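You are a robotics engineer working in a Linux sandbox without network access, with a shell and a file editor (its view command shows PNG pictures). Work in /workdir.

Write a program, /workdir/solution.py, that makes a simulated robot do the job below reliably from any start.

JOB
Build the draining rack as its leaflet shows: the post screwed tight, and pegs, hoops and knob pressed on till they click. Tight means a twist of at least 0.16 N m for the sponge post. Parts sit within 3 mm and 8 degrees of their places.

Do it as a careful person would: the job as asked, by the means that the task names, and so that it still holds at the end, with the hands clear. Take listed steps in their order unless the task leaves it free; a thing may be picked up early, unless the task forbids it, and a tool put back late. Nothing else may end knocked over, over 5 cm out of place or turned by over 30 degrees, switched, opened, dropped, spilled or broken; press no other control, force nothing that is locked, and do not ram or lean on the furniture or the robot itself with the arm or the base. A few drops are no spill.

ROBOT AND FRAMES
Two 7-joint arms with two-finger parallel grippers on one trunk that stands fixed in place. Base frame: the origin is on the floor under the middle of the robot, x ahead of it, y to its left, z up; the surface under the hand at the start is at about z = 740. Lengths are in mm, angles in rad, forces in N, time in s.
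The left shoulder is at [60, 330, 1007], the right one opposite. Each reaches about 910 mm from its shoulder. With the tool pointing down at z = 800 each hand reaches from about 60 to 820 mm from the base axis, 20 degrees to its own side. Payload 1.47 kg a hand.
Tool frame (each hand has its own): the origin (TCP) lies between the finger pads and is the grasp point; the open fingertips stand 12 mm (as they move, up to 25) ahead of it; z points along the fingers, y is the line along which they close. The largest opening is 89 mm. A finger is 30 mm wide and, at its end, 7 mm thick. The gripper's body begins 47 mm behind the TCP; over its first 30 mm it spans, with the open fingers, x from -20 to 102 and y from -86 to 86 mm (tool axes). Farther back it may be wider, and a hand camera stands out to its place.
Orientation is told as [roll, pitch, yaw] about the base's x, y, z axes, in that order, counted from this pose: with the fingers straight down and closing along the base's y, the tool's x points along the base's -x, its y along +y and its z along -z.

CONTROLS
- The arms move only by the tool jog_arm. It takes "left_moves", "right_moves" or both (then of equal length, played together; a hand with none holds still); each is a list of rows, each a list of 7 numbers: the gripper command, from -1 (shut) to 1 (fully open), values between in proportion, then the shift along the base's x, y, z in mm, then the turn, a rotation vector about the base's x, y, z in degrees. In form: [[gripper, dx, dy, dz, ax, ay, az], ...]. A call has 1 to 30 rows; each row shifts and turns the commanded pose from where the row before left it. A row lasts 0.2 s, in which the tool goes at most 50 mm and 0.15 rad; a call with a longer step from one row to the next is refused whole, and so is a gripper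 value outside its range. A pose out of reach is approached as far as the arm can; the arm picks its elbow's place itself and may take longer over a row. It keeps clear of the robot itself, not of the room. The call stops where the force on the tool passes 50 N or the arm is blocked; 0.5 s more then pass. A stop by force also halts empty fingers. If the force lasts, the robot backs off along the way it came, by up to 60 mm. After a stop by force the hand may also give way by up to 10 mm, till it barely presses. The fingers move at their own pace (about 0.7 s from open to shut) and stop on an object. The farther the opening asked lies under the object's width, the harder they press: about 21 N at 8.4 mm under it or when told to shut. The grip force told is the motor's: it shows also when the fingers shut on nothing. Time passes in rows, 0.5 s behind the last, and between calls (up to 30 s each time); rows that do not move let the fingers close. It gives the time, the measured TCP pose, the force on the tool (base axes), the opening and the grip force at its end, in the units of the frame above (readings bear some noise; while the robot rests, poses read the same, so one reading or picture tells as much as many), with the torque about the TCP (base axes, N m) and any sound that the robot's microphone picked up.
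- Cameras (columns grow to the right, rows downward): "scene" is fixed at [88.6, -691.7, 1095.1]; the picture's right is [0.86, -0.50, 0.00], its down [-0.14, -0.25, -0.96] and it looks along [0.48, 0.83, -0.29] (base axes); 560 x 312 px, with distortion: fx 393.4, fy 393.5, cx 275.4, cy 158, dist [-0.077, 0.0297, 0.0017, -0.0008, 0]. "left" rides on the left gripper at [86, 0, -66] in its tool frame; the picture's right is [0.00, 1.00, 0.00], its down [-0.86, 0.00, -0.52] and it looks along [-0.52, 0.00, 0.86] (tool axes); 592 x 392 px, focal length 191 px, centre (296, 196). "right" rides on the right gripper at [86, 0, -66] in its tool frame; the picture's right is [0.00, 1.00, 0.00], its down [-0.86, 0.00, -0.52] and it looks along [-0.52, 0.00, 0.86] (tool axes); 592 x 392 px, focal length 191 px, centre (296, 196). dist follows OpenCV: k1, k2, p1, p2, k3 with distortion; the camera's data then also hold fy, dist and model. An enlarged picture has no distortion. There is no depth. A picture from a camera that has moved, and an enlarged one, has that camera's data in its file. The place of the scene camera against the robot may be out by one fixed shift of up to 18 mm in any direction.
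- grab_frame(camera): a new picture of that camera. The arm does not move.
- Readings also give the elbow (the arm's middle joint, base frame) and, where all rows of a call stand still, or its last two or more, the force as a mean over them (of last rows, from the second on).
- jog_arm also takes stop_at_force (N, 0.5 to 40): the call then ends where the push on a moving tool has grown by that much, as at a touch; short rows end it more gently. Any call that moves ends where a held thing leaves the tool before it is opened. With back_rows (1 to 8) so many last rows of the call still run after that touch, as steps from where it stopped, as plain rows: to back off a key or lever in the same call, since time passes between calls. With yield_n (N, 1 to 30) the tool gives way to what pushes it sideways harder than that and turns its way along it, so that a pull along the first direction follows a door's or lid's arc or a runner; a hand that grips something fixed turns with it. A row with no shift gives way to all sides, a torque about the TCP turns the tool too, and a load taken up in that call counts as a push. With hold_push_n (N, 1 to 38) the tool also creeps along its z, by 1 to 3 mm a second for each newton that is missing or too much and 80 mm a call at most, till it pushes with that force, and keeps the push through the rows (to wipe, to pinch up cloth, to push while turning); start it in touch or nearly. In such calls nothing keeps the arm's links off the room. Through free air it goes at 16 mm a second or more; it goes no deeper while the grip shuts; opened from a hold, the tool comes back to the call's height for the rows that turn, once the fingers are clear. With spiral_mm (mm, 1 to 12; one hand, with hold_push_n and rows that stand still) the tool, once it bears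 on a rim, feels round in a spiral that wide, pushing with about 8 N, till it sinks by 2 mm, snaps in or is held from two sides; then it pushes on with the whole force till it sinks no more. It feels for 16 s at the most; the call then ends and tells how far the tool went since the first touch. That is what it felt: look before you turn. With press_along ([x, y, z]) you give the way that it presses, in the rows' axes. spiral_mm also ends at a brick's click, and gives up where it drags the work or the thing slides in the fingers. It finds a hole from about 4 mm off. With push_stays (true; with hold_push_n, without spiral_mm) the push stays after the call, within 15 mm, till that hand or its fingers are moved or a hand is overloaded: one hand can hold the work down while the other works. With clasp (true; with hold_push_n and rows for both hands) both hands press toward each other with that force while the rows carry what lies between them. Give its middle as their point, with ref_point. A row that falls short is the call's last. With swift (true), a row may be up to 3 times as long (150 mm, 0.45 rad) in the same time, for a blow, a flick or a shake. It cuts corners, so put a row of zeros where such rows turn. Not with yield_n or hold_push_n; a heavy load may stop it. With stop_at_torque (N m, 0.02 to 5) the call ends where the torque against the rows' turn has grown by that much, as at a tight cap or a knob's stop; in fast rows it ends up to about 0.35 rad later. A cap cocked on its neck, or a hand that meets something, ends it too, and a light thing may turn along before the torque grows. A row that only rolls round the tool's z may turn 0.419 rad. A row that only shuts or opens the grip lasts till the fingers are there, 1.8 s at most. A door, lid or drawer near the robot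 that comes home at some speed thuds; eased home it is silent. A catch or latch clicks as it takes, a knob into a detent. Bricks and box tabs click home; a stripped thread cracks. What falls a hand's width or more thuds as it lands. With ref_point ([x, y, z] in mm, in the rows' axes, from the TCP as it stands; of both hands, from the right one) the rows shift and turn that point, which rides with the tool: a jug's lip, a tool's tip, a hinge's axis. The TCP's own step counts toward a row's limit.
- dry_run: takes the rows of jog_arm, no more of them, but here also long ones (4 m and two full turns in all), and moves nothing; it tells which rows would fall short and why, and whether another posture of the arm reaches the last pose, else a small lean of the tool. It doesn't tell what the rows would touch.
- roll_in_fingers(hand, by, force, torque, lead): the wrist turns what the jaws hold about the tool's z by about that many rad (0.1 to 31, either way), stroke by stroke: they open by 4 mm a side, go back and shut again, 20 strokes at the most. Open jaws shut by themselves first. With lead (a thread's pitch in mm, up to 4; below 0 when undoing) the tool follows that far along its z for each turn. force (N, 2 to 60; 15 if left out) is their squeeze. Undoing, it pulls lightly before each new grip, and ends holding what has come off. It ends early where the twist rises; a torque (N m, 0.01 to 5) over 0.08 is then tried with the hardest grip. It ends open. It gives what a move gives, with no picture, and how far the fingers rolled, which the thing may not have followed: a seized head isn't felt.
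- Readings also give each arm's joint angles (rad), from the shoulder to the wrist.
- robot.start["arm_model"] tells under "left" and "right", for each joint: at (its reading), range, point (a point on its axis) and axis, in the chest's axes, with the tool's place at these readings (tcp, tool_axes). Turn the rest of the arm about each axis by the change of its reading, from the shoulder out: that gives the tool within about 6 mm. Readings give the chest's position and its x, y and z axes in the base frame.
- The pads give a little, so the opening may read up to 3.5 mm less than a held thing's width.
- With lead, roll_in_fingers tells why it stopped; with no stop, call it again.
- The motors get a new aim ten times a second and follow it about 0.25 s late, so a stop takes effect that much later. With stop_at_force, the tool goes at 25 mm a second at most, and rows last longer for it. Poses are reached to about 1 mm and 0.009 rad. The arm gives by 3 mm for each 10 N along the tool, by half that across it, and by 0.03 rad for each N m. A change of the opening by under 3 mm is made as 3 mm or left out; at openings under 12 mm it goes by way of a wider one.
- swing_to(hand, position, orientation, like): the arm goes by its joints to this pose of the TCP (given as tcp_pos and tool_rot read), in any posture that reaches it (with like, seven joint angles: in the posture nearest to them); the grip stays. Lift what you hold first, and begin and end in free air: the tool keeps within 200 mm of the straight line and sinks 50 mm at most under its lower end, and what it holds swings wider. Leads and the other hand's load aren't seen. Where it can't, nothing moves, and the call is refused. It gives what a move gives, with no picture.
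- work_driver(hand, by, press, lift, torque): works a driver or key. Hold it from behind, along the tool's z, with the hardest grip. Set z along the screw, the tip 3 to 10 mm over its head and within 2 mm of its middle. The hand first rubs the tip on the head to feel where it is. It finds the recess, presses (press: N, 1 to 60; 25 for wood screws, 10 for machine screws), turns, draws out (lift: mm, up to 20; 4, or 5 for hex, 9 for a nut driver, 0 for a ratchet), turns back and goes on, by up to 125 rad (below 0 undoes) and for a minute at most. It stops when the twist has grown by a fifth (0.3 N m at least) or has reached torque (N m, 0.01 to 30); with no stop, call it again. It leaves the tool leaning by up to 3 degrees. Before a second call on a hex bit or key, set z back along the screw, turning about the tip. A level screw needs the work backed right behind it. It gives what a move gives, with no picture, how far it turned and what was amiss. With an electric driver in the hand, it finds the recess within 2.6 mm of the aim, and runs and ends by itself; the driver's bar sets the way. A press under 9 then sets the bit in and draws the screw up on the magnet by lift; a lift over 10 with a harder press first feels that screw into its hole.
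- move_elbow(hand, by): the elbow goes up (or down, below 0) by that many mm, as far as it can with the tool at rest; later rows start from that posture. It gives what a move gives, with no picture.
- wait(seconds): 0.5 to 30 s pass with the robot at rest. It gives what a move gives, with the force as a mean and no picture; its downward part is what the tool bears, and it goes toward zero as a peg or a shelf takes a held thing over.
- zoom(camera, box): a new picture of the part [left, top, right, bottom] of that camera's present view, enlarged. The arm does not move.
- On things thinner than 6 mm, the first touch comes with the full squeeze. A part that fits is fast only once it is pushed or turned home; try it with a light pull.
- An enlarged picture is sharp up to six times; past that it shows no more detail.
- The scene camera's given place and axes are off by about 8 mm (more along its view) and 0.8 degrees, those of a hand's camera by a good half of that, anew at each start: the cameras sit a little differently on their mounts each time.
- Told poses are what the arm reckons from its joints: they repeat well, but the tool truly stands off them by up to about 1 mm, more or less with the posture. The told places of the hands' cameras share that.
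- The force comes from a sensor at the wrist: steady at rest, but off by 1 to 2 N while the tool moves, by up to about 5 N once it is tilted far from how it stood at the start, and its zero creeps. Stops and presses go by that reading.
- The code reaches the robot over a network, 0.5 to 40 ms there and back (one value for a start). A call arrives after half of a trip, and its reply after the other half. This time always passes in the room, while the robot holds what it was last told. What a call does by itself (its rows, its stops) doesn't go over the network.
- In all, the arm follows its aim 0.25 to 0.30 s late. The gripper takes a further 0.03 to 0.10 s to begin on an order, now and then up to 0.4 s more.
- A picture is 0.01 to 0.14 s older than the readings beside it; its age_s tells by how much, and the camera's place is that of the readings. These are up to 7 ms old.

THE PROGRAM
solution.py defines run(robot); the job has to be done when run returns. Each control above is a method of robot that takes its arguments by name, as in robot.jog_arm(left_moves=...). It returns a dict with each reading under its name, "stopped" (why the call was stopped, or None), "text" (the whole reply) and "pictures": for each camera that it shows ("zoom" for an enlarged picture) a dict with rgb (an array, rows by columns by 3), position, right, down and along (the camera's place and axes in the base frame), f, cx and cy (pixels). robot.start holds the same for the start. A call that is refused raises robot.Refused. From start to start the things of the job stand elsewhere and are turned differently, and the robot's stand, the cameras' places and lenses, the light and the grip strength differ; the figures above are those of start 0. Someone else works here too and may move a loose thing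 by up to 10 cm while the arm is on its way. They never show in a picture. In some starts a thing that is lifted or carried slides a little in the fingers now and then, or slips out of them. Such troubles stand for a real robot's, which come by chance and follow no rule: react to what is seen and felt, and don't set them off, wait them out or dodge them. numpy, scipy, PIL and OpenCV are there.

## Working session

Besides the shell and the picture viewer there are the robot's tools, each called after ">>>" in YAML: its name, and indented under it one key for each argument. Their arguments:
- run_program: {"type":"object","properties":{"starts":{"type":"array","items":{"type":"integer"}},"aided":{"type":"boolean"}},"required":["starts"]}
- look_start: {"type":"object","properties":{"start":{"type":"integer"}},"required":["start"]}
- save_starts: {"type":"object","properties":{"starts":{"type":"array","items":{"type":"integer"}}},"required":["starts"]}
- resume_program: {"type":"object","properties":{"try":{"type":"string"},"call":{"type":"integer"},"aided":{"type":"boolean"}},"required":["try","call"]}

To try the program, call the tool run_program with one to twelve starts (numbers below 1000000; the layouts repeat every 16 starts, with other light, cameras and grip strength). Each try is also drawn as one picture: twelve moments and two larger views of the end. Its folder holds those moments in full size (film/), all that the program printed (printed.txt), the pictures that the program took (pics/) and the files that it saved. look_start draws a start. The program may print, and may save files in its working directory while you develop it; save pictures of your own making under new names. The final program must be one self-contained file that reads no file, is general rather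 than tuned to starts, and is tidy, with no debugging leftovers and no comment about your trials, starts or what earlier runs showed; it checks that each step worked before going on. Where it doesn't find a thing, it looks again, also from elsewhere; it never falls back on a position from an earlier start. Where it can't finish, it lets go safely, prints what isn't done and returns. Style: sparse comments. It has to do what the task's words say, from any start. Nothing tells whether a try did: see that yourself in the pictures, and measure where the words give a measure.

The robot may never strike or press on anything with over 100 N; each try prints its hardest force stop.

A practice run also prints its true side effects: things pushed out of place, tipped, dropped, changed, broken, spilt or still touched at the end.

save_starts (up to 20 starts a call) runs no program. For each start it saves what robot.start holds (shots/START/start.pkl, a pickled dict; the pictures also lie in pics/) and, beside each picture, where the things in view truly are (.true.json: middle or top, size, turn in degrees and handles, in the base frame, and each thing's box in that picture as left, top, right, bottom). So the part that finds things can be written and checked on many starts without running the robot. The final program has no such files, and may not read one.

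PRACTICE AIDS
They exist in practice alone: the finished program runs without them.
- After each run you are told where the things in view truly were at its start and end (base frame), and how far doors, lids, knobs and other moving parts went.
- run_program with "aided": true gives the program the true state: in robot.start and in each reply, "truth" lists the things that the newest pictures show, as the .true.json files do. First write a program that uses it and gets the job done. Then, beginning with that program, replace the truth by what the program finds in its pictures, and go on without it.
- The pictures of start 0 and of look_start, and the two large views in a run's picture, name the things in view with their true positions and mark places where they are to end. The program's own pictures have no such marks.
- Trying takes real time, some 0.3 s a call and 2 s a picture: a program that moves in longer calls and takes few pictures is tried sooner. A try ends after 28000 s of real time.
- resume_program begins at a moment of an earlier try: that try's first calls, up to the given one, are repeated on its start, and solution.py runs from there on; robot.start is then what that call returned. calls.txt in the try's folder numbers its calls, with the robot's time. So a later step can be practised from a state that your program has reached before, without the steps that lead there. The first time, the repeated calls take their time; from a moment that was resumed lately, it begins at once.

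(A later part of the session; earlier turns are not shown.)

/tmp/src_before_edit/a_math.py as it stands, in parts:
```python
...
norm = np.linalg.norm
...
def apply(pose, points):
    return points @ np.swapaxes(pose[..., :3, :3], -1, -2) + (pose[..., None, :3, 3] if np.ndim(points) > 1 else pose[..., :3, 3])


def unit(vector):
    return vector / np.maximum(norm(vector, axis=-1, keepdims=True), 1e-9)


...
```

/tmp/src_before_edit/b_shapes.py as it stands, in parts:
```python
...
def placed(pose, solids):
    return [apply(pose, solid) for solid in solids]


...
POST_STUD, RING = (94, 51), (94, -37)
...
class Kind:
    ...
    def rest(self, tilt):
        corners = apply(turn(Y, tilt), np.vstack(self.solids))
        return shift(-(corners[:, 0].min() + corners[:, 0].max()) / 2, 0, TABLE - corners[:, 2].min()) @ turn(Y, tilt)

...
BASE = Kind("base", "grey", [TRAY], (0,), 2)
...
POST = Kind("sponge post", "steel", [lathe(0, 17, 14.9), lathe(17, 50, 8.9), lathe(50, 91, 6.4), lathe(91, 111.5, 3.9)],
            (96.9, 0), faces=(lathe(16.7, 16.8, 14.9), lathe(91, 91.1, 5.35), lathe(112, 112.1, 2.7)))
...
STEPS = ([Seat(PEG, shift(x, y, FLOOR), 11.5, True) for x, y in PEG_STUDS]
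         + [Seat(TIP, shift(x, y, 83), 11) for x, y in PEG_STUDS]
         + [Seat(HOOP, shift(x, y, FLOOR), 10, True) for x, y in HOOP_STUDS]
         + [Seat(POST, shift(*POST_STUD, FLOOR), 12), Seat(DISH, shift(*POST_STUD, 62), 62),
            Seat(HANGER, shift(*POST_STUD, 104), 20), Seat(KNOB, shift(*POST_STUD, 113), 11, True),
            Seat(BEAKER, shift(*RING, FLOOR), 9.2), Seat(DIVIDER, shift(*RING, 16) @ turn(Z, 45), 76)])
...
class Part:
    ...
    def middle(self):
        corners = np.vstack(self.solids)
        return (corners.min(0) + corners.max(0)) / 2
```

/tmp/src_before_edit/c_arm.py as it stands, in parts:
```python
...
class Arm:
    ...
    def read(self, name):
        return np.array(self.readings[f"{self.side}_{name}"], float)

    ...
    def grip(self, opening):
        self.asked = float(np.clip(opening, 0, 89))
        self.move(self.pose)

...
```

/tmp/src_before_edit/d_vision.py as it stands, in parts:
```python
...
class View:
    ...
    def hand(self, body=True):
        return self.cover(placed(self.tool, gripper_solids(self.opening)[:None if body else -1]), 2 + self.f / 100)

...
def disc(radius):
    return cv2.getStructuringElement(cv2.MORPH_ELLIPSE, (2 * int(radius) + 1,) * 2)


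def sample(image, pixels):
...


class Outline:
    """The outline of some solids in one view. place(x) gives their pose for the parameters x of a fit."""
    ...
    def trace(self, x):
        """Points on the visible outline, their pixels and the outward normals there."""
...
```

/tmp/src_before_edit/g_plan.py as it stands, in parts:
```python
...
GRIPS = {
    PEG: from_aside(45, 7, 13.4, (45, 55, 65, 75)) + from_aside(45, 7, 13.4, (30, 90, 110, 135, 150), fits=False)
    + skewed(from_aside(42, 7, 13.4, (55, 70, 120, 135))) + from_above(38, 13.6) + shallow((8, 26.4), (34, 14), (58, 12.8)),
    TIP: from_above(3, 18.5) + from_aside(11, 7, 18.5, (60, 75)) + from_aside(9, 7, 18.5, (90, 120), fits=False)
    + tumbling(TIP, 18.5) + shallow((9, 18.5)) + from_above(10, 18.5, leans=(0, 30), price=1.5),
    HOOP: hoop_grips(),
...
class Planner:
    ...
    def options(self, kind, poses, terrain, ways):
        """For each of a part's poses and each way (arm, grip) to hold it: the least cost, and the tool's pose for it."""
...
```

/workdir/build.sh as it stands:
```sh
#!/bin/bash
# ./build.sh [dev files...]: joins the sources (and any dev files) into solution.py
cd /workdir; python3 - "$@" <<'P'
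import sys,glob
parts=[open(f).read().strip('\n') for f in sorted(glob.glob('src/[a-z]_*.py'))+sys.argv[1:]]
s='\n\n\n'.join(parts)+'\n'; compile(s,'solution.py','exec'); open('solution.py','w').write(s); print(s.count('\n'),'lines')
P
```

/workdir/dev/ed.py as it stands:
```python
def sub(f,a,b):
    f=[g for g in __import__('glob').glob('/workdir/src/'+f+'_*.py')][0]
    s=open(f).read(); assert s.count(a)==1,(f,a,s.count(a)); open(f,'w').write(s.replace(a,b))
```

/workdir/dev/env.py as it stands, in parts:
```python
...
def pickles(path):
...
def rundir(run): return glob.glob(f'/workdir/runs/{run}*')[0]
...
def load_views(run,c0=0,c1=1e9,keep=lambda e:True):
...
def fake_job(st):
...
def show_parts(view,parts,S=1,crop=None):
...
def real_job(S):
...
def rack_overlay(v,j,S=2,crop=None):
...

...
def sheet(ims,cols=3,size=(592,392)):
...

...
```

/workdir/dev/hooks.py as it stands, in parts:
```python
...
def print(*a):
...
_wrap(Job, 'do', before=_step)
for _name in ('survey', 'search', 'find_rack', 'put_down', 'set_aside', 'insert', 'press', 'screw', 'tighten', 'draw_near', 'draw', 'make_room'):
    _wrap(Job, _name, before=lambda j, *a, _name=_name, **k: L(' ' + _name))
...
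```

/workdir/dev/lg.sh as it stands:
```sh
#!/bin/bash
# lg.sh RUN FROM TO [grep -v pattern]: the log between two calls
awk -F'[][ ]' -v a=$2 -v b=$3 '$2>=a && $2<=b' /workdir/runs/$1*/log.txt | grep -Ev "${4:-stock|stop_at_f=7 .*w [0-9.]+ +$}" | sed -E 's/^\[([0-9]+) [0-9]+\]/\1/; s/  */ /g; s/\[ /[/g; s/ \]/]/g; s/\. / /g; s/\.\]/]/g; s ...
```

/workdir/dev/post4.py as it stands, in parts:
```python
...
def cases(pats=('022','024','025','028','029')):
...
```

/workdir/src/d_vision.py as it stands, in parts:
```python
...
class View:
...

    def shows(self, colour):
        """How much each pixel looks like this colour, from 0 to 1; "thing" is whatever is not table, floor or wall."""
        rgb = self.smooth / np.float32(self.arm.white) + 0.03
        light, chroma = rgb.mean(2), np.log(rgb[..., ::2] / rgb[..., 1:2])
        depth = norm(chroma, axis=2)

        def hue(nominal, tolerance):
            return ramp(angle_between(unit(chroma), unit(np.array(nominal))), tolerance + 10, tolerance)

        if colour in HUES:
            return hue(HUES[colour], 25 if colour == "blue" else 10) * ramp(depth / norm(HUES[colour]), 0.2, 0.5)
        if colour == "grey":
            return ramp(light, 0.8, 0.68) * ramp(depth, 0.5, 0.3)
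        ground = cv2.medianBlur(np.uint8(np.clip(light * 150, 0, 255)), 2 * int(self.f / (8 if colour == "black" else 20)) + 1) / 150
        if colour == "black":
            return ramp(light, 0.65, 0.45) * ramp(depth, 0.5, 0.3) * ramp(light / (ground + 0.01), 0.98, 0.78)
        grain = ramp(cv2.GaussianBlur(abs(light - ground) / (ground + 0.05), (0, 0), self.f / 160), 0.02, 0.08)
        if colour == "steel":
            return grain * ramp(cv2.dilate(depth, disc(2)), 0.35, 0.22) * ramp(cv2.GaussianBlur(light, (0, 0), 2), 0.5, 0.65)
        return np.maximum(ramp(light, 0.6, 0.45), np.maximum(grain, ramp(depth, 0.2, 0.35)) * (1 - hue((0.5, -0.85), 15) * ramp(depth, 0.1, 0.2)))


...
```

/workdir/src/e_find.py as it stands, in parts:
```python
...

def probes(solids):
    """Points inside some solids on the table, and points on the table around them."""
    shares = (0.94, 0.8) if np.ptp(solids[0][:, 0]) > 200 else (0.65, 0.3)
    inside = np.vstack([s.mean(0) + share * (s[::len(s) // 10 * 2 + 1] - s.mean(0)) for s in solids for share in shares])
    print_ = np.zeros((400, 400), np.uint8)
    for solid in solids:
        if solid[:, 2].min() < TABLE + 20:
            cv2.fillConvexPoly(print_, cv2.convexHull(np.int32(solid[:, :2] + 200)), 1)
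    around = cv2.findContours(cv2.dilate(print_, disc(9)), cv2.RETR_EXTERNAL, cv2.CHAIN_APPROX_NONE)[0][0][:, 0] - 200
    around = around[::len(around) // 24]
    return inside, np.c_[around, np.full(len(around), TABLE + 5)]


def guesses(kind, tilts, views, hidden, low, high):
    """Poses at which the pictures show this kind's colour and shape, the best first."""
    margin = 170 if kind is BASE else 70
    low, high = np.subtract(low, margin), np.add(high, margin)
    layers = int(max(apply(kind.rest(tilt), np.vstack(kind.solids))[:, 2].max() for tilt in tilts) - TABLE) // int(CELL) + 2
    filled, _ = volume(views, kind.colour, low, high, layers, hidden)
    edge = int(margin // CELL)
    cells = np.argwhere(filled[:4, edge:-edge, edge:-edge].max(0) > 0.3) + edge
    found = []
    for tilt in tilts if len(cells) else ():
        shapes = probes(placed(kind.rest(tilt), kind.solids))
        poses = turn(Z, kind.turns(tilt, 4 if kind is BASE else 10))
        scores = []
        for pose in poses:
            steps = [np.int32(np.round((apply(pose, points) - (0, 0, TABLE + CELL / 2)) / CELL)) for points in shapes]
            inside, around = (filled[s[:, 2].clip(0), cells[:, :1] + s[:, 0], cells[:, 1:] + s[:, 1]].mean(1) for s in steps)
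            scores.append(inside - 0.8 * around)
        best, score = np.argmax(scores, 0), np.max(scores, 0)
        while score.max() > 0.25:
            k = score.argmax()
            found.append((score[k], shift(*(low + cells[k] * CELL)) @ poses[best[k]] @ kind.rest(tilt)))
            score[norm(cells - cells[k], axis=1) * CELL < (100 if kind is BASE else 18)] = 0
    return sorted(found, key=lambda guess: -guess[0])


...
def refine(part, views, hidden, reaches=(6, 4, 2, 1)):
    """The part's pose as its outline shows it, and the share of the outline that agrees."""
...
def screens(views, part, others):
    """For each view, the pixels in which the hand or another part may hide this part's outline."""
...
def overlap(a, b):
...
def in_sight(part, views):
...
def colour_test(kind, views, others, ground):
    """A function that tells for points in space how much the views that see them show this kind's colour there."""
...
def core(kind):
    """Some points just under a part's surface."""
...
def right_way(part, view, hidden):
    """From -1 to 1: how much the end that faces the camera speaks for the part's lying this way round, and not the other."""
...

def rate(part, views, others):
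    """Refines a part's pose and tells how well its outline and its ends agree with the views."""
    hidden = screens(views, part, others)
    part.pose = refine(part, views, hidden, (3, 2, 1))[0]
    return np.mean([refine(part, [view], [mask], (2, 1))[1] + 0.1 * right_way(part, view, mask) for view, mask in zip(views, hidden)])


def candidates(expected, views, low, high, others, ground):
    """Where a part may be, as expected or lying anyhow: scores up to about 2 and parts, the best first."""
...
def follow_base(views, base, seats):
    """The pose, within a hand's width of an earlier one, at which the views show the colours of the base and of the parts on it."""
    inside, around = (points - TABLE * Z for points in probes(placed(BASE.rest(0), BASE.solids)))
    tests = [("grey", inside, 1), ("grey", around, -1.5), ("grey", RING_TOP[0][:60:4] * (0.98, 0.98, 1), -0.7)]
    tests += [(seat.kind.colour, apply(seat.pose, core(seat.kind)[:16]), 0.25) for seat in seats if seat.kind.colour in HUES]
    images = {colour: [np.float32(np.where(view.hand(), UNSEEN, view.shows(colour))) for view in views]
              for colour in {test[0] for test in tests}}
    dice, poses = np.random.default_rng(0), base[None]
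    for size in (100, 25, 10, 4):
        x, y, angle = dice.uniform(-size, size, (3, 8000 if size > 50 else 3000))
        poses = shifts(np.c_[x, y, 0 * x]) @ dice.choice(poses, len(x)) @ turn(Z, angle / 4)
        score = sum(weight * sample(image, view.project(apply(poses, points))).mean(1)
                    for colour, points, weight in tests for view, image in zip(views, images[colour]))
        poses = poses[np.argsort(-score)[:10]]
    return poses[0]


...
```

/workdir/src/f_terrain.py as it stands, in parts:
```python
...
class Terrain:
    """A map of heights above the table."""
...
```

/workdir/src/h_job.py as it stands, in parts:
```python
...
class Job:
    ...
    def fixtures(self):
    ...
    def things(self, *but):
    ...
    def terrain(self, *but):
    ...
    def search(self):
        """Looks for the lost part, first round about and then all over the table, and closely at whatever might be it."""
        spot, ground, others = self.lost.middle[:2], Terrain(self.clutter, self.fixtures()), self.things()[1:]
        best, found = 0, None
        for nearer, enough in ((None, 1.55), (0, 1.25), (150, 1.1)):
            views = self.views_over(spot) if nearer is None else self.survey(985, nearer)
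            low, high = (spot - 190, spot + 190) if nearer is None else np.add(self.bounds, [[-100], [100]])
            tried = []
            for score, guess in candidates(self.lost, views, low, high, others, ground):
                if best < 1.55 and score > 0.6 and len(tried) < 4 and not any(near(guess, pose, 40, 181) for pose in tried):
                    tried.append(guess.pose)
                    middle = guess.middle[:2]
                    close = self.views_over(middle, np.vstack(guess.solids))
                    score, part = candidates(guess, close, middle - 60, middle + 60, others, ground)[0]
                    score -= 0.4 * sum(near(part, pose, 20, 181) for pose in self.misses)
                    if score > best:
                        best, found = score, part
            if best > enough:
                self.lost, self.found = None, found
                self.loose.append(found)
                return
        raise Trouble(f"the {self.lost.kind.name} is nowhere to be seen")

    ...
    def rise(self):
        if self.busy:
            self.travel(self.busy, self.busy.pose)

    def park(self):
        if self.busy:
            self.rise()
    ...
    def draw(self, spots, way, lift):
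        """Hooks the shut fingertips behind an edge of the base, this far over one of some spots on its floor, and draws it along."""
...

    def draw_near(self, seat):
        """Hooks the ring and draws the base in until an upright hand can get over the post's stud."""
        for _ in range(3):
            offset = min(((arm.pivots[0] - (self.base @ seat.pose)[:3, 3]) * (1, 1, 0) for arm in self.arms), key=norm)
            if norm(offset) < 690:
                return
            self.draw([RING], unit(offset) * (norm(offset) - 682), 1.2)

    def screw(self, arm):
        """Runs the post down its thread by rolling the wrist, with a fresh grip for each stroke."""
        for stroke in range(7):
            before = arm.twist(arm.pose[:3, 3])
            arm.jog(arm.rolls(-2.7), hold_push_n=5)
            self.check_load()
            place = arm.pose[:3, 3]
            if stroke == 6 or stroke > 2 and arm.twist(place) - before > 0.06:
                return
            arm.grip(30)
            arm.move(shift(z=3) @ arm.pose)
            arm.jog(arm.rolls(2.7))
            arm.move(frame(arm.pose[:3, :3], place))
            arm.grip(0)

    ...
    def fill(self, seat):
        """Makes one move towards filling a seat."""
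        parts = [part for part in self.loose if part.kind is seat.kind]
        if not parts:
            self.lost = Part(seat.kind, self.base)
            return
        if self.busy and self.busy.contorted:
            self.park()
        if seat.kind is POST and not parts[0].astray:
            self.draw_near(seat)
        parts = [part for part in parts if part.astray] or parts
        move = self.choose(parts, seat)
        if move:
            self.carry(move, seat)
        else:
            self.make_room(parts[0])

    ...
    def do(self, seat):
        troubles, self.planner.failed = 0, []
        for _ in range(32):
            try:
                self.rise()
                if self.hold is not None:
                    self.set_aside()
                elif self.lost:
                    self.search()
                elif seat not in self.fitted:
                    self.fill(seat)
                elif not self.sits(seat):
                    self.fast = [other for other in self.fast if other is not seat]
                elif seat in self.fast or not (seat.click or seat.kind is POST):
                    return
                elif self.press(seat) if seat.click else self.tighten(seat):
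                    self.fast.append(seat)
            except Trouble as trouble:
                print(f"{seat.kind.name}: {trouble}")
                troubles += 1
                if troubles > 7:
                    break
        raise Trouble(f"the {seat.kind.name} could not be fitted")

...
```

```bash
cd /workdir; python3 - <<'P'
exec(open('/workdir/dev/ed.py').read())
sub('e','''def probes(solids):
    """Points inside some solids on the table, and points on the table around them."""
    shares = (0.94, 0.8) if np.ptp(solids[0][:, 0]) > 200 else (0.65, 0.3)
    inside = np.vstack([s.mean(0) + share * (s[::len(s) // 10 * 2 + 1] - s.mean(0)) for s in solids for share in shares])
''','''def probes(kind, tilt):
    """Points inside a part that rests on the table, and points on the table around it."""
    solids, shares = placed(kind.rest(tilt), kind.solids), (0.94, 0.8) if kind is BASE else (0.65, 0.3)
    inside, gap = np.vstack([s.mean(0) + share * (s[::len(s) // 10 * 2 + 1] - s.mean(0)) for s in solids for share in shares]), 9
    if kind.colour == "steel":      # it shows by its glints, which spread beyond it and which any sharp edge resembles
        inside, gap = apply(kind.rest(tilt), core(kind)), 22
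''')
sub('e','cv2.dilate(print_, disc(9))','cv2.dilate(print_, disc(gap))')
sub('e','probes(placed(kind.rest(tilt), kind.solids))','probes(kind, tilt)')
sub('e','probes(placed(BASE.rest(0), BASE.solids))','probes(BASE, 0)')
sub('e','''def rate(part, views, others):
    """Refines a part's pose and tells how well its outline and its ends agree with the views."""
    hidden = screens(views, part, others)
    part.pose = refine(part, views, hidden, (3, 2, 1))[0]
    return np.mean([refine(part, [view], [mask], (2, 1))[1] + 0.1 * right_way(part, view, mask) for view, mask in zip(views, hidden)])
''','''def spill(part, view, hidden):
    """How much a view shows a part's colour well outside its outline."""
    outline = Outline(view, part.kind.solids, None, lambda x: part.pose, hidden)
    _, pixels, normals = outline.trace(None)
    return sample(np.float32(view.shows(part.kind.colour) * (hidden == 0)), pixels + 14 * outline.scale * normals).mean() if len(pixels) else 0


def rate(part, views, others):
    """Refines a part's pose and tells how well its outline, its surroundings and its ends agree with the views."""
    hidden = screens(views, part, others)
    part.pose = refine(part, views, hidden, (3, 2, 1))[0]
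    return np.mean([refine(part, [view], [mask], (2, 1))[1] - 0.7 * spill(part, view, mask) + 0.1 * right_way(part, view, mask)
                    for view, mask in zip(views, hidden)])
''')
sub('d','''    def shows(self, colour):''','''    @lru_cache(40)
    def shows(self, colour):''')
P
cat > /tmp/t.py <<'P'
__name__='x'
exec(open('/workdir/dev/post4.py').read())
for run,V,j,t in cases():
    others=[p for p in j.things() if p.kind is not POST]; hidden=[v.hand() for v in V]; R=[]
    for score,pose in guesses(POST,POST.tilts[:1],V,hidden,*j.bounds):
        part=Part(POST,pose)
        if len(R)<6 and not any(overlap(part,o) for o in others):
            part.pose,q=refine(part,V,screens(V,part,others)); R.append((score+q+.4*in_sight(part,V),score,q,norm(part.middle[:2]-t),part.middle[:2].round()))
    R.sort(key=lambda r:-r[0]); F=[r for r in R if r[3]>60]
    print(run[4:],'%.2f (%.2f %.2f) off %.0f'%R[0][:4],' false %.2f (%.2f %.2f) %.0f %s'%F[0] if F else '')
P
python3 /tmp/t.py;  python3 dev/srch.py 025_start40 580 800; python3 dev/srch.py 029_start47 500 800
```

```text
Traceback (most recent call last):
  File "/tmp/t.py", line 5, in <module>
    for score,pose in guesses(POST,POST.tilts[:1],V,hidden,*j.bounds):
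                      ~~~~~~~^^^^^^^^^^^^^^^^^^^^^^^^^^^^^^^^^^^^^^^^
  File "/workdir/src/e_find.py", line 51, in guesses
    inside, around = (filled[s[:, 2].clip(0), cells[:, :1] + s[:, 0], cells[:, 1:] + s[:, 1]].mean(1) for s in steps)
    ^^^^^^^^^^^^^^
  File "/workdir/src/e_find.py", line 51, in <genexpr>
    inside, around = (filled[s[:, 2].clip(0), cells[:, :1] + s[:, 0], cells[:, 1:] + s[:, 1]].mean(1) for s in steps)
                      ~~~~~~^^^^^^^^^^^^^^^^^^^^^^^^^^^^^^^^^^^^^^^^^^^^^^^^^^^^^^^^^^^^^^^^^
IndexError: index 186 is out of bounds for axis 1 with size 186
Traceback (most recent call last):
  File "/workdir/dev/srch.py", line 17, in <module>
    C=candidates(lost,vs,lo,hi,j.things()[1:],ground); tried=[]
  File "/workdir/src/e_find.py", line 219, in candidates
    parts += [rest for part in parts for rest in laid_flat(part, ground)] + locate(kind, views, low, high, others, 3, kind.tilts, 0.5)
                                                                            ~~~~~~^^^^^^^^^^^^^^^^^^^^^^^^^^^^^^^^^^^^^^^^^^^^^^^^^^^^
  File "/workdir/src/e_find.py", line 98, in locate
    for score, pose in guesses(kind, tilts, views, hidden, low, high):
                       ~~~~~~~^^^^^^^^^^^^^^^^^^^^^^^^^^^^^^^^^^^^^^^
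  File "/workdir/src/e_find.py", line 51, in guesses
    inside, around = (filled[s[:, 2].clip(0), cells[:, :1] + s[:, 0], cells[:, 1:] + s[:, 1]].mean(1) for s in steps)
    ^^^^^^^^^^^^^^
  File "/workdir/src/e_find.py", line 51, in <genexpr>
    inside, around = (filled[s[:, 2].clip(0), cells[:, :1] + s[:, 0], cells[:, 1:] + s[:, 1]].mean(1) for s in steps)
                      ~~~~~~^^^^^^^^^^^^^^^^^^^^^^^^^^^^^^^^^^^^^^^^^^^^^^^^^^^^^^^^^^^^^^^^^
IndexError: index 131 is out of bounds for axis 1 with size 131
Traceback (most recent call last):
  File "/workdir/dev/srch.py", line 17, in <module>
    C=candidates(lost,vs,lo,hi,j.things()[1:],ground); tried=[]
  File "/workdir/src/e_find.py", line 219, in candidates
    parts += [rest for part in parts for rest in laid_flat(part, ground)] + locate(kind, views, low, high, others, 3, kind.tilts, 0.5)
                                                                            ~~~~~~^^^^^^^^^^^^^^^^^^^^^^^^^^^^^^^^^^^^^^^^^^^^^^^^^^^^
  File "/workdir/src/e_find.py", line 98, in locate
    for score, pose in guesses(kind, tilts, views, hidden, low, high):
                       ~~~~~~~^^^^^^^^^^^^^^^^^^^^^^^^^^^^^^^^^^^^^^^
  File "/workdir/src/e_find.py", line 51, in guesses
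    inside, around = (filled[s[:, 2].clip(0), cells[:, :1] + s[:, 0], cells[:, 1:] + s[:, 1]].mean(1) for s in steps)
    ^^^^^^^^^^^^^^
  File "/workdir/src/e_find.py", line 51, in <genexpr>
    inside, around = (filled[s[:, 2].clip(0), cells[:, :1] + s[:, 0], cells[:, 1:] + s[:, 1]].mean(1) for s in steps)
                      ~~~~~~^^^^^^^^^^^^^^^^^^^^^^^^^^^^^^^^^^^^^^^^^^^^^^^^^^^^^^^^^^^^^^^^^
IndexError: index 130 is out of bounds for axis 1 with size 130
```

```bash
cd /workdir; python3 - <<'P'
exec(open('/workdir/dev/ed.py').read())
sub('e','170 if kind is BASE else 70','170 if kind is BASE else 92')
sub('d','@lru_cache(40)','@lru_cache(12)')
P
python3 /tmp/t.py;  python3 dev/srch.py 025_start40 580 800; python3 dev/srch.py 029_start47 500 800
```

```text
start16 1.76 (0.80 0.62) off 4  false 0.91 (0.50 0.30) 732 [797. 491.]
start17 1.64 (0.69 0.62) off 1  false 0.85 (0.46 0.29) 692 [799. 493.]
start18 1.25 (0.60 0.32) off 5  false 0.82 (0.45 0.23) 697 [852. 386.]
start20 1.57 (0.78 0.52) off 3  false 0.86 (0.50 0.26) 787 [850. 535.]
start32 1.73 (0.81 0.58) off 3  false 0.91 (0.45 0.36) 754 [759. 531.]
start33 1.48 (0.65 0.50) off 1  false 0.85 (0.49 0.27) 692 [798. 493.]
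start34 1.54 (0.62 0.59) off 7  false 0.76 (0.44 0.22) 690 [789. 419.]
start35 1.58 (0.86 0.46) off 6  false 0.97 (0.44 0.43) 826 [755. 438.]
start36 1.41 (0.74 0.40) off 8 
start37 1.49 (0.70 0.59) off 5  false 0.92 (0.42 0.26) 875 [707. 379.]
start39 1.61 (0.71 0.57) off 4  false 0.81 (0.50 0.21) 534 [832. 428.]
start40 1.64 (0.80 0.57) off 4 
start38 1.50 (0.75 0.42) off 2  false 1.21 (0.53 0.34) 63 [ 384. -102.]
start41 1.35 (0.74 0.38) off 12  false 0.97 (0.50 0.28) 788 [706. 434.]
start42 1.66 (0.79 0.57) off 3  false 0.87 (0.45 0.32) 808 [790. 581.]
start43 1.62 (0.81 0.54) off 0  false 0.90 (0.45 0.35) 831 [792. 527.]
start44 1.55 (0.77 0.52) off 15  false 0.89 (0.52 0.23) 795 [795. 390.]
start45 1.50 (0.79 0.48) off 1  false 0.90 (0.48 0.28) 701 [852. 339.]
start46 1.65 (0.86 0.52) off 1  false 1.02 (0.46 0.22) 62 [ 485. -193.]
start47 1.40 (0.64 0.63) off 2  false 0.81 (0.46 0.25) 790 [849. 481.]
start40 593 post local 2s 0.92(827,601,118;6)/ 0.75(844,632,94;6)/ 0.74(872,678,40;8)/ 0.72(802,537,16;-1) T
start40 602 post close 2s 0.89(824,604,123;7)/ T
start40 611 post close 2s 0.84(874,581,43;8)/ T
start40 620 post close 2s 0.82(788,506,32;-6)/ T
start40 630 post SUR 8s 0.75(512,-363,16;-1) 0.69(783,-39,42;-5)/ 0.57(787,504,50;10)/ 0.42(792,490,12;-2)/ T
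start40 650 post close 2s 1.05(520,-362,24;-5)/ T
start47 522 post local 2s 0.87(824,644,119;4)/ 0.80(845,731,82;-5)/ 0.79(870,559,47;9)/ 0.73(884,531,16;-1) T
start47 531 post close 2s 0.70(884,603,10;0)/ T
start47 540 post close 3s 0.73(870,741,45;8)/ T
start47 549 post close 3s 0.83(840,539,95;-4)/ T
start47 558 post close 2s 0.81(787,547,33;-6)/ T
start47 568 post SUR 8s 0.71(906,-306,16;-1) 0.69(789,151,28;-1) 0.52(779,138,71;8)/ 0.44(788,545,16;-1) T
start47 588 post close 2s 0.93(791,160,38;-2)/ T
start47 598 post SUR 8s 0.75(781,-115,25;2)/ 0.48(634,-455,55;10) 0.27(787,526,16;-1) -0.07(788,613,16;-1) T
start47 619 post close 2s 0.85(788,-100,28;-1) T
start47 644 post local 2s 0.84(833,-20,109;-3)/ 0.79(792,162,40;-3)/ 0.68(785,173,81;10)/ T
start47 653 post close 2s 0.81(792,174,35;-1)/ T
start47 662 post close 2s 0.84(780,178,66;-10)/ T
start47 671 post close 2s 0.83(813,-83,120;-5)/ T
start47 681 post SUR 9s 0.70(905,-307,16;-1) 0.69(789,150,28;-1) 0.56(826,-102,104;-2)/ 0.52(780,144,68;8)/ T
start47 701 post close 2s 0.90(788,170,70;7)/ T
start47 712 post close 2s 1.34(903,-309,16;-1) T
```

```bash
cd /workdir; cat > /tmp/t.py <<'P'
exec(open('/workdir/dev/env.py').read())
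ims=[]
for run,c0,c1 in (('025_start40',650,660),('029_start47',712,720),('029_start47',588,596),('029_start47',619,626),('025_start40',602,610)):
    V=load_views(run,c0,c1,lambda e:'search' in e['stack'])[:3]; j=fake_job(V[0].state); SS=pickles(rundir(run)+'/states.pkl'); ground=Terrain(cv2.imdecode(SS[0]['clutter'],0),j.fixtures())
    nxt=[s for s in SS if s['call']>c1-5]; others=j.things()[1:]
    A=np.zeros((3,3)); b=np.zeros(3)
    for v in V:
        u=unit(v.pose[:3,:3]@np.r_[(np.array(v.rgb.shape[1::-1])/2-v.centre)/v.f,1]); M=np.eye(3)-np.outer(u,u); A+=M; b+=M@v.pose[:3,3]
    mid=np.linalg.solve(A,b)[:2]; hint=[Part(POST,p) for n,p in nxt[0]['loose'] if n=='sponge post'] or [Part(POST,V[0].state['lost'][1])]
    shown=colour_test(POST,V,others,ground)
    for s,p in candidates(hint[0],V,mid-60,mid+60,others,ground)[:3]:
        H=screens(V,p,others); print(run,c0,'%.2f'%s,p.middle.round(),p.askew,'q',np.array([refine(p,[v],[h],(2,1))[1] for v,h in zip(V,H)]),'joint %.2f'%refine(p,V,H,(2,1))[1],'spill',np.array([spill(p,v,h) for v,h in zip(V,H)]),'col %.2f'%shown(apply(p.pose,core(POST))[None]).mean())
    p=candidates(hint[0],V,mid-60,mid+60,others,ground)[0][1]
    if len(ims)<6: ims+=[show_parts(V[0],[p]),np.uint8(np.dstack([V[0].shows('steel')]*3)*255)]
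sheet(ims,2,(444,294))
P
python3 /tmp/t.py
```

```text
025_start40 650 1.22 [ 514. -365.  768.] False q [0.62 0.4  0.58] joint 0.33 spill [0.05 0.19 0.03] col 0.75
025_start40 650 1.09 [ 512. -364.  755.] True q [0.89 0.68 0.71] joint 0.72 spill [0.05 0.24 0.02] col 0.47
025_start40 650 1.05 [ 520. -362.  765.] True q [0.31 0.3  0.35] joint 0.33 spill [0.06 0.24 0.07] col 0.88
029_start47 712 1.51 [ 905. -307.  756.] False q [0.91 0.89 0.83] joint 0.80 spill [0.06 0.06 0.07] col 0.68
029_start47 712 1.34 [ 904. -309.  756.] False q [0.74 0.72 0.69] joint 0.69 spill [0.06 0.07 0.07] col 0.67
029_start47 712 0.96 [ 865. -329.  797.] True q [0.22 0.39 0.46] joint 0.35 spill [0.16 0.13 0.05] col 0.75
029_start47 588 0.93 [791. 161. 778.] True q [0.37 0.41 0.33] joint 0.37 spill [0.28 0.28 0.35] col 0.84
029_start47 588 0.88 [784. 169. 802.] True q [0.18 0.4  0.4 ] joint 0.31 spill [0.29 0.23 0.29] col 0.81
029_start47 588 0.85 [778. 160. 815.] True q [0.24 0.22 0.47] joint 0.29 spill [0.22 0.28 0.41] col 0.83
029_start47 619 0.85 [ 788. -100.  768.] False q [0.28 0.23 0.36] joint 0.27 spill [0.07 0.16 0.07] col 0.62
029_start47 619 0.84 [ 788. -132.  775.] True q [0.21 0.24 0.27] joint 0.25 spill [0.04 0.11 0.08] col 0.72
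029_start47 619 0.83 [ 788. -131.  768.] False q [0.24 0.3  0.28] joint 0.29 spill [0.04 0.1  0.09] col 0.61
025_start40 602 0.89 [825. 605. 863.] True q [0.34 0.37 0.31] joint 0.33 spill [0.17 0.14 0.15] col 0.73
025_start40 602 0.82 [819. 603. 876.] True q [0.37 0.4  0.37] joint 0.35 spill [0.28 0.31 0.28] col 0.72
025_start40 602 0.82 [872. 580. 783.] True q [0.28 0.35 0.4 ] joint 0.34 spill [0.44 0.22 0.35] col 0.78
```

View /tmp/m.png

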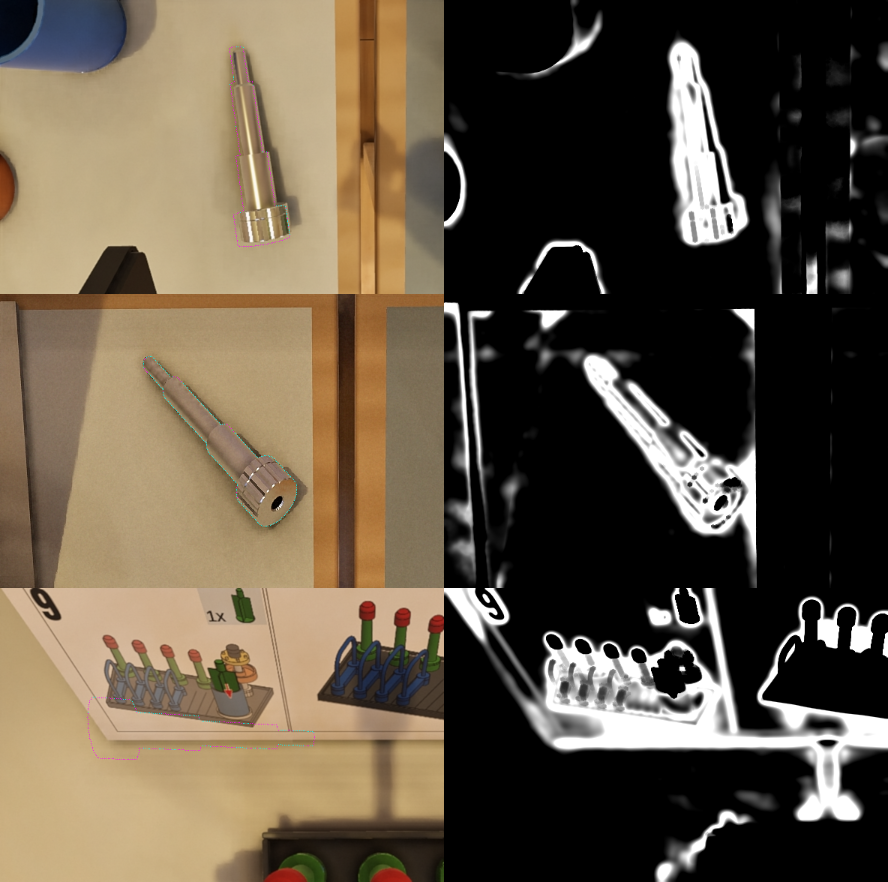

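```bash
cd /workdir; python3 - <<'P'
exec(open('/workdir/dev/ed.py').read())
sub('h','''        spot, ground, others = self.lost.middle[:2], Terrain(self.clutter, self.fixtures()), self.things()[1:]
        best, found = 0, None
''','''        tall = self.clutter * (self.clutter > 40)       # what is lower may be the part itself, overlooked at first
        spot, ground, others = self.lost.middle[:2], Terrain(tall, self.fixtures()), self.things()[1:]
        best, found = 0, None
''')
sub('h','''                self.loose.append(found)
''','''                self.loose.append(found)
                self.clutter = np.where(Terrain(0 * tall, [found]).grown[15] > 0, tall, self.clutter)
''')
s=open('src/h_job.py').read()
a=s.index('    def draw_near(self'); b=s.index('    def screw(self')
s=s[:a]+'''    def draw_near(self, seat):
        """Hooks the ring and draws the base in if no hand can get to a seat; tells whether it did."""
        place = self.base @ seat.pose
        offset = min(((arm.pivots[0] - place[:3, 3]) * (1, 1, 0) for arm in self.arms), key=norm)
        ways = [(arm, grip) for arm in self.arms for grip in GRIPS[seat.kind] if grip.fits]
        if norm(offset) < 640 or np.isfinite(self.planner.options(seat.kind, [place], self.terrain(*self.loose), ways)[0]).any():
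            return False
        self.draw([RING], unit(offset) * max(norm(offset) - 676, 16), 1.2)
        return True

'''+s[b:]
open('src/h_job.py','w').write(s)
sub('h','''        if seat.kind is POST and not parts[0].astray:
            self.draw_near(seat)
        parts = [part for part in parts if part.astray] or parts
''','''        astray = [part for part in parts if part.astray]
        if not astray and self.draw_near(seat):
            return
        parts = astray or parts
''')
sub('h','''    except Trouble as trouble:
        print(f"Stopped''','''    except Exception as trouble:
        print(f"Stopped''')
s=open('dev/hooks.py').read()
s=s.replace("'draw_near', ","")
open('dev/hooks.py','w').write(s)
P
cat > /tmp/t.py <<'P'
exec(open('/workdir/dev/env.py').read())
import os
for d in sorted(sum([glob.glob(f'/workdir/runs/{r}*') for r in ('024','025','028','029')],[])):
    out=[]; seen=set()
    for S in pickles(d+'/states.pkl'):
        if S['step'] in S['fitted'] or (S['step'] in seen and S['step']!=12) or len(out)>5: continue
        seen.add(S['step']); j=real_job(S); j.draw=lambda spots,way,lift: out.append('%d@%d:%.0f'%(S['step'],S['call'],norm(way))); t=time.time()
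        j.draw_near(STEPS[S['step']])
        if S['step']==12: P=(j.base@STEPS[12].pose)[:2,3]; dist=min(norm(a.pivots[0][:2]-P) for a in j.arms)
    print(os.path.basename(d),out,'%.0f'%dist,flush=True)
P
python3 /tmp/t.py
```

```text
024_start32 [] 668
024_start33 [] 662
024_start34 [] 684
024_start35 [] 647
025_start36 ['12@475:37'] 682
025_start37 [] 573
025_start39 [] 573
025_start40 [] 611
028_start38 [] 656
028_start41 [] 599
028_start42 ['12@1494:50', '12@1737:16', '12@1867:16', '12@1879:16', '12@1917:16', '12@1937:16'] 684
028_start43 ['12@743:32', '12@782:16', '16@1233:91'] 684
029_start44 [] 616
029_start45 ['12@490:16'] 671
029_start46 ['12@507:16'] 645
029_start47 ['12@496:19', '12@519:16', '12@625:16', '12@641:16', '12@718:16', '12@736:16'] 685
```

```bash
cd /workdir; python3 - <<'P'
exec(open('/workdir/dev/ed.py').read())
sub('h','''        """Hooks the ring and draws the base in if no hand can get to a seat; tells whether it did."""''','''        """If no hand can get to a seat, even from its resting posture: hooks the ring and draws the base in."""''')
sub('h','''        self.draw([RING], unit(offset) * max(norm(offset) - 676, 16), 1.2)
''','''        if self.busy:
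            self.park()
        else:
            self.draw([RING], unit(offset) * max(norm(offset) - 676, 16), 1.2)
''')
P
W=200 dev/lg.sh 029_start47 274 348 | head -50; cat > /tmp/t.py <<'P'
exec(open('/workdir/dev/env.py').read())
V=load_views('029_start47',274,348); print([(v.call,v.stack[0]) for v in V])
sheet([rack_overlay(v,fake_job(V[min(i+1,len(V)-1)].state if v.stack[0]=='peek' else v.state),1) for i,v in enumerate(V)][1:4],3)
P
python3 /tmp/t.py
```

```text
274 sight_rack q 0.79 n 794 [-1 0.3 -0.4 0.1]
274 sits q 0.77 n 99 [0 -0.1 0.2]
274 STEP 7 peg tip
274 MOVE peg tip [439.3 144.5 749.2] left lean 30+ skew 0 cost 3.2 final
277 sight_part q 0.97 n 116 [-0.6 -0.4]
283 grip 0 16.5 23.0 [433.6 142.4 771.7] [0.3 -0.3 0.2]
283 insert
286 sight_rack q 0.78 n 572 [1.9 0.6 -0.2 0]
286 peek q 0.62 n 25 [-0.2 0.1]
290 sight_load q 0.77/0.77 [-0.8 -0 0.2] [-0 -1 -0]
293 l 10 f2.5 [714.5 -23.3 865.4] F [0.4 -0.1 1] w 16.5 row 5: TOUCH 
298 bear 8 [0.5 0.3 12.1 -0.1 0] -> [0.8 0.2 11.8 0.1 -0.5] F [0.3 -0.3 0.5] 
298 12.2:3(0.4) 12.1:6(0.1) 12.0:8(1.3) 11.7:8(0.6) 11.8:0(0.4)
302 l 10 f2.5 [715.5 -23.3 865] F [0.5 -0.1 1.1] w 16.5 row 5: TOUCH 
307 bear 8 [1.6 0.4 11.8 -0.2 -0.1] -> [2 -0.1 11.5 -0.4 0.3] F [-0.5 0.5 1.2] 
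307 11.8:3(0.7) 11.7:6(0.5) 11.8:8(0.9) 11.4:9(1.3) 11.5:1(0.7)
311 l 10 f2.5 [715.2 -24.8 864.8] F [0.5 -0.2 0.8] w 16.5 row 5: TOUCH 
316 bear 8 [0.9 -1.2 11.5 0.4 0.1] -> [0.9 -1.3 11.4 -0.1 0.2] F [-0.1 0.1 0.9] 
316 11.4:3(0.9) 11.4:5(0.4) 11.4:8(1.4) 11.3:9(0.7) 11.4:1(0.1)
320 l 10 f2.5 [713.6 -25.5 864.9] F [0.7 -0.2 1] w 16.5 row 5: TOUCH 
324 bear 8 [-0.6 -1.7 11.6 0.2 -0.2] -> [-0.4 -1.7 11.6 0.1 -0.2] F [-0.5 0.5 1.3] 
324 11.6:3(0.4) 11.5:5(0.6) 11.5:8(0.8) 11.6:1(0.7)
328 l 10 f2.5 [712.3 -24 865.2] F [0.1 -0.2 1] w 16.5 row 5: TOUCH 
332 bear 8 [-1.8 -0.3 11.9 0.1 -0.2] -> [-1.4 -0.7 11.9 -0.4 0] F [-0.4 0.6 1] 
332 11.8:3(0.7) 11.9:6(1.1) 11.9:8(1.0) 11.9:1(0.7)
336 l 10 f2.5 [713.3 -22.1 853.2] F [0.3 0.1 0.8] w 18.8 row 10: TOUCH 
341 bear 8 [-0.7 1.8 -0 -0.2 -0.4] -> [-1.1 1.4 -0.4 0.2 0.2] F [0.1 0.3 0.5] 
341 99.9:2(0.5) 99.8:5(0.4) 99.8:7(0.9) 99.5:9(1.2) 99.6:0(0.3)
342 grip 32 32.0 0.0 [713.1 -22.2 852.8] [0.3 -0.2 0.1]
348 sight_rack q 0.85 n 514 [-1.2 -0.1 0.4 0]
348 sits q 0.91 n 115 [-0.2 -0.1 0.4]
348 STEP 8 plate hoop
348 MOVE plate hoop [687.1 240.7 778.7] left lean 0+ skew 0 cost 2.0 final
[(274, 'check_rack'), (277, 'sight_part'), (286, 'peek'), (290, 'insert'), (348, 'check_rack')]
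```

View /tmp/m.png

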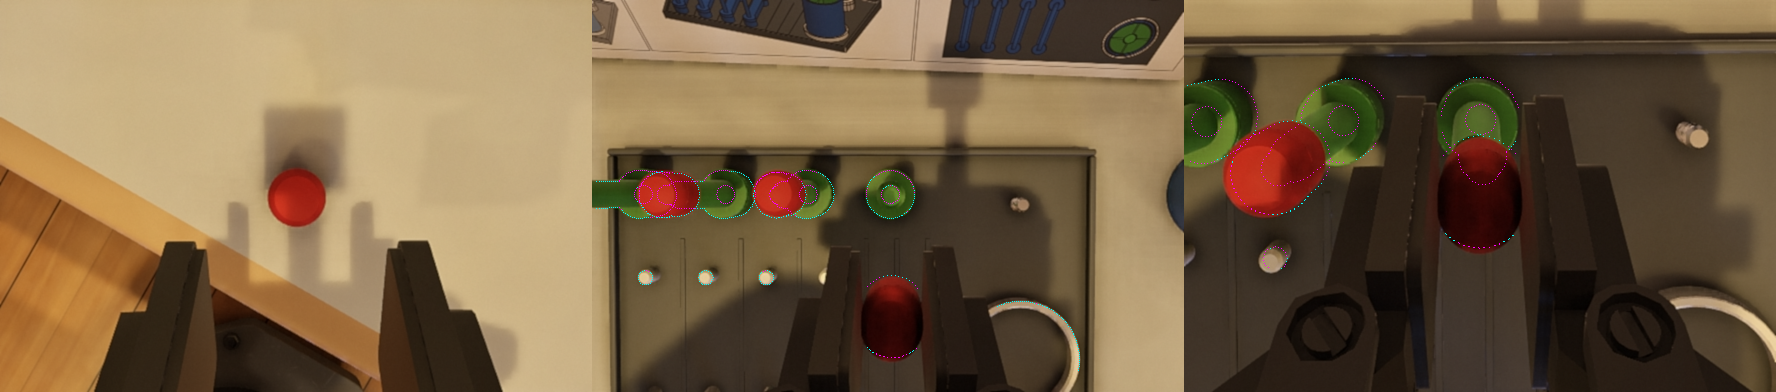

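```bash
cd /workdir; ./build.sh dev/hooks.py
```

```text
2067 lines
```

>>> run_program:
  starts: [63,59,58,55]

```text
start 63: the program ran to its end; ended at 937 s after 987 calls; force stops 0; side effects: none; picture: runs/030_start63/film.png
truly, at the start (base frame, mm): draining rack base middle [661.0, -2.0, 752.0], turned -88.0 degrees; peg tip middle [439.0, 144.0, 750.0], turned 79.0 degrees; peg tip middle [477.0, -33.0, 750.0], turned 2.0 degrees; peg tip middle [516.0, 328.0, 750.0], turned -14.0 degrees; peg tip middle [541.0, -181.0, 750.0], turned -119.0 degrees; cutlery beaker middle [725.0, -218.0, 780.0], turned -53.0 degrees; cutlery divider middle [522.0, -289.0, 788.0], turned 172.0 degrees; sponge dish middle [609.0, -258.0, 747.0], turned 162.0 degrees; brush hanger middle [691.0, -338.0, 747.0], turned 172.0 degrees; plate hoop middle [778.0, 321.0, 779.0], turned -86.0 degrees; plate hoop middle [809.0, 276.0, 779.0], turned -87.0 degrees; plate hoop middle [687.0, 241.0, 779.0], turned -102.0 degrees; plate hoop middle [701.0, 183.0, 779.0], turned -98.0 degrees; cup peg middle [509.0, 250.0, 750.0], turned 141.0 degrees; cup peg middle [450.0, 339.0, 750.0], turned 127.0 degrees; cup peg middle [592.0, 220.0, 750.0], turned -168.0 degrees
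truly, at the end (base frame, mm): draining rack base middle [650.0, -9.0, 752.0], turned -91.0 degrees; peg tip middle [709.0, 105.0, 833.0], turned 106.0 degrees; peg tip middle [706.0, -33.0, 833.0], turned -50.0 degrees; cutlery beaker middle [611.0, -103.0, 792.0], turned -45.0 degrees; cutlery divider middle [611.0, -104.0, 804.0], turned 178.0 degrees; sponge dish middle [698.0, -106.0, 810.0], turned 55.0 degrees; brush hanger middle [698.0, -106.0, 851.0], turned 149.0 degrees; plate hoop middle [626.0, 74.0, 791.0], turned -92.0 degrees; plate hoop middle [624.0, 6.0, 791.0], turned -91.0 degrees; plate hoop middle [627.0, 108.0, 791.0], turned -91.0 degrees; plate hoop middle [625.0, 40.0, 791.0], turned -92.0 degrees; cup peg middle [709.0, 106.0, 793.0], turned -177.0 degrees; cup peg middle [708.0, 60.0, 793.0], turned -125.0 degrees; cup peg middle [706.0, -32.0, 793.0], turned 167.0 degrees; sponge post middle [698.0, -106.0, 809.0], turned 17.0 degrees; post knob middle [698.0, -106.0, 864.0], turned -129.0 degrees
[985] The rack is built.
wall 1420 sim 937

start 59: the program ran to its end; ended at 860 s after 896 calls; force stops 0; side effects: none; picture: runs/030_start59/film.png
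truly, at the start (base frame, mm): draining rack base middle [677.0, 0.0, 752.0], turned -90.0 degrees; peg tip middle [452.0, 96.0, 750.0], turned -174.0 degrees; peg tip middle [519.0, 374.0, 750.0], turned 16.0 degrees; peg tip middle [451.0, -129.0, 750.0], turned 162.0 degrees; peg tip middle [520.0, 304.0, 750.0], turned 93.0 degrees; cutlery beaker middle [722.0, -204.0, 780.0], turned -166.0 degrees; cutlery divider middle [520.0, -303.0, 788.0], turned 50.0 degrees; sponge dish middle [592.0, -198.0, 747.0], turned -75.0 degrees; brush hanger middle [475.0, -221.0, 747.0], turned 22.0 degrees; plate hoop middle [709.0, 347.0, 779.0], turned -98.0 degrees; plate hoop middle [625.0, 286.0, 779.0], turned -85.0 degrees; plate hoop middle [796.0, 246.0, 779.0], turned -70.0 degrees; plate hoop middle [670.0, 226.0, 779.0], turned -91.0 degrees; cup peg middle [547.0, 212.0, 750.0], turned -172.0 degrees; cup peg middle [513.0, -50.0, 750.0], turned -76.0 degrees; cup peg middle [511.0, 109.0, 750.0], turned -145.0 degrees
truly, at the end (base frame, mm): draining rack base middle [657.0, -14.0, 752.0], turned -95.0 degrees; peg tip middle [719.0, 50.0, 833.0], turned 1.0 degrees; peg tip middle [724.0, 96.0, 833.0], turned -34.0 degrees; peg tip middle [711.0, -41.0, 833.0], turned 0.0 degrees; peg tip middle [715.0, 4.0, 833.0], turned 88.0 degrees; cutlery beaker middle [611.0, -106.0, 792.0], turned -170.0 degrees; cutlery divider middle [612.0, -106.0, 804.0], turned 84.0 degrees; sponge dish middle [698.0, -114.0, 810.0], turned -20.0 degrees; brush hanger middle [699.0, -114.0, 851.0], turned 24.0 degrees; plate hoop middle [636.0, 36.0, 791.0], turned -95.0 degrees; plate hoop middle [642.0, 104.0, 791.0], turned -95.0 degrees; plate hoop middle [633.0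, 2.0, 791.0], turned -95.0 degrees; plate hoop middle [639.0, 70.0, 791.0], turned -95.0 degrees; cup peg middle [720.0, 50.0, 793.0], turned -171.0 degrees; cup peg middle [711.0, -41.0, 793.0], turned -157.0 degrees; cup peg middle [715.0, 4.0, 793.0], turned -159.0 degrees
[894] The rack is built.
wall 1380 sim 860

start 58: the program ran to its end; ended at 765 s after 803 calls; force stops 0; side effects: none; picture: runs/030_start58/film.png
truly, at the start (base frame, mm): draining rack base middle [677.0, 50.0, 752.0], turned -90.0 degrees; peg tip middle [614.0, 335.0, 750.0], turned -92.0 degrees; peg tip middle [495.0, 179.0, 750.0], turned -105.0 degrees; peg tip middle [485.0, 320.0, 750.0], turned -54.0 degrees; peg tip middle [509.0, -93.0, 750.0], turned -46.0 degrees; cutlery beaker middle [718.0, -244.0, 780.0], turned -140.0 degrees; cutlery divider middle [814.0, -228.0, 788.0], turned -78.0 degrees; sponge dish middle [476.0, 18.0, 747.0], turned 75.0 degrees; brush hanger middle [731.0, -145.0, 747.0], turned -98.0 degrees; plate hoop middle [740.0, 388.0, 779.0], turned -95.0 degrees; plate hoop middle [790.0, 328.0, 779.0], turned -101.0 degrees; plate hoop middle [662.0, 282.0, 779.0], turned -95.0 degrees; plate hoop middle [607.0, 228.0, 779.0], turned -78.0 degrees; cup peg middle [519.0, 422.0, 750.0], turned -169.0 degrees; cup peg middle [499.0, 244.0, 750.0], turned -147.0 degrees; cup peg middle [508.0, 128.0, 750.0], turned -132.0 degrees
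truly, at the end (base frame, mm): draining rack base middle [652.0, 33.0, 752.0], turned -97.0 degrees; peg tip middle [704.0, 4.0, 833.0], turned -71.0 degrees; peg tip middle [716.0, 95.0, 833.0], turned -114.0 degrees; peg tip middle [710.0, 50.0, 833.0], turned -92.0 degrees; peg tip middle [722.0, 141.0, 833.0], turned -53.0 degrees; cutlery beaker middle [602.0, -57.0, 792.0], turned -88.0 degrees; cutlery divider middle [602.0, -57.0, 804.0], turned -8.0 degrees; sponge dish middle [690.0, -69.0, 810.0], turned 127.0 degrees; brush hanger middle [689.0, -69.0, 851.0], turned -97.0 degrees; plate hoop middle [627.0, 50.0, 791.0], turned -97.0 degrees; plate hoop middle [632.0, 84.0, 791.0], turned -97.0 degrees; plate hoop middle [640.0, 151.0, 791.0], turned -97.0 degrees; plate hoop middle [636.0, 117.0, 791.0], turned -97.0 degrees; cup peg middle [716.0, 95.0, 793.0], turned -131.0 degrees; cup peg middle [705.0, 4.0, 793.0], turned 175.0 degrees; cup peg middle [722.0, 141.0, 793.0], turned 177.0 degrees
[800] The rack is built.
wall 1162 sim 765

start 55: the program ran to its end; ended at 793 s after 807 calls; force stops 0; side effects: none; picture: runs/030_start55/film.png
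truly, at the start (base frame, mm): draining rack base middle [727.0, -100.0, 752.0], turned -90.0 degrees; peg tip middle [477.0, 59.0, 750.0], turned -177.0 degrees; peg tip middle [538.0, -144.0, 750.0], turned 0.0 degrees; peg tip middle [499.0, -238.0, 750.0], turned 108.0 degrees; peg tip middle [662.0, 88.0, 750.0], turned 152.0 degrees; cutlery beaker middle [709.0, -405.0, 780.0], turned 32.0 degrees; cutlery divider middle [805.0, -390.0, 788.0], turned 133.0 degrees; sponge dish middle [581.0, -276.0, 747.0], turned -56.0 degrees; brush hanger middle [497.0, 6.0, 747.0], turned 7.0 degrees; plate hoop middle [723.0, 244.0, 779.0], turned -56.0 degrees; plate hoop middle [763.0, 182.0, 779.0], turned -89.0 degrees; plate hoop middle [716.0, 133.0, 779.0], turned -90.0 degrees; plate hoop middle [758.0, 75.0, 779.0], turned -97.0 degrees; cup peg middle [538.0, 85.0, 750.0], turned 165.0 degrees; cup peg middle [609.0, 168.0, 750.0], turned -22.0 degrees; cup peg middle [514.0, 313.0, 750.0], turned -169.0 degrees
truly, at the end (base frame, mm): draining rack base middle [700.0, -112.0, 752.0], turned -99.0 degrees; peg tip middle [758.0, -96.0, 832.0], turned 84.0 degrees; peg tip middle [765.0, -51.0, 832.0], turned 6.0 degrees; peg tip middle [773.0, -6.0, 833.0], turned 98.0 degrees; peg tip middle [752.0, -142.0, 833.0], turned 174.0 degrees; cutlery beaker middle [648.0, -201.0, 792.0], turned 39.0 degrees; cutlery divider middle [649.0, -200.0, 804.0], turned 170.0 degrees; sponge dish middle [735.0, -214.0, 810.0], turned -4.0 degrees; brush hanger middle [735.0, -214.0, 851.0], turned 22.0 degrees; plate hoop middle [681.0, -60.0, 791.0], turned -98.0 degrees; plate hoop middle [687.0, -27.0, 791.0], turned -99.0 degrees; plate hoop middle [692.0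, 7.0, 791.0], turned -99.0 degrees; plate hoop middle [676.0, -94.0, 791.0], turned -99.0 degrees; cup peg middle [766.0, -51.0, 793.0], turned -163.0 degrees; cup peg middle [752.0, -142.0, 793.0], turned -133.0 degrees; cup peg middle [773.0, -5.0, 793.0], turned -169.0 degrees
[805] The rack is built.
wall 1224 sim 793
```

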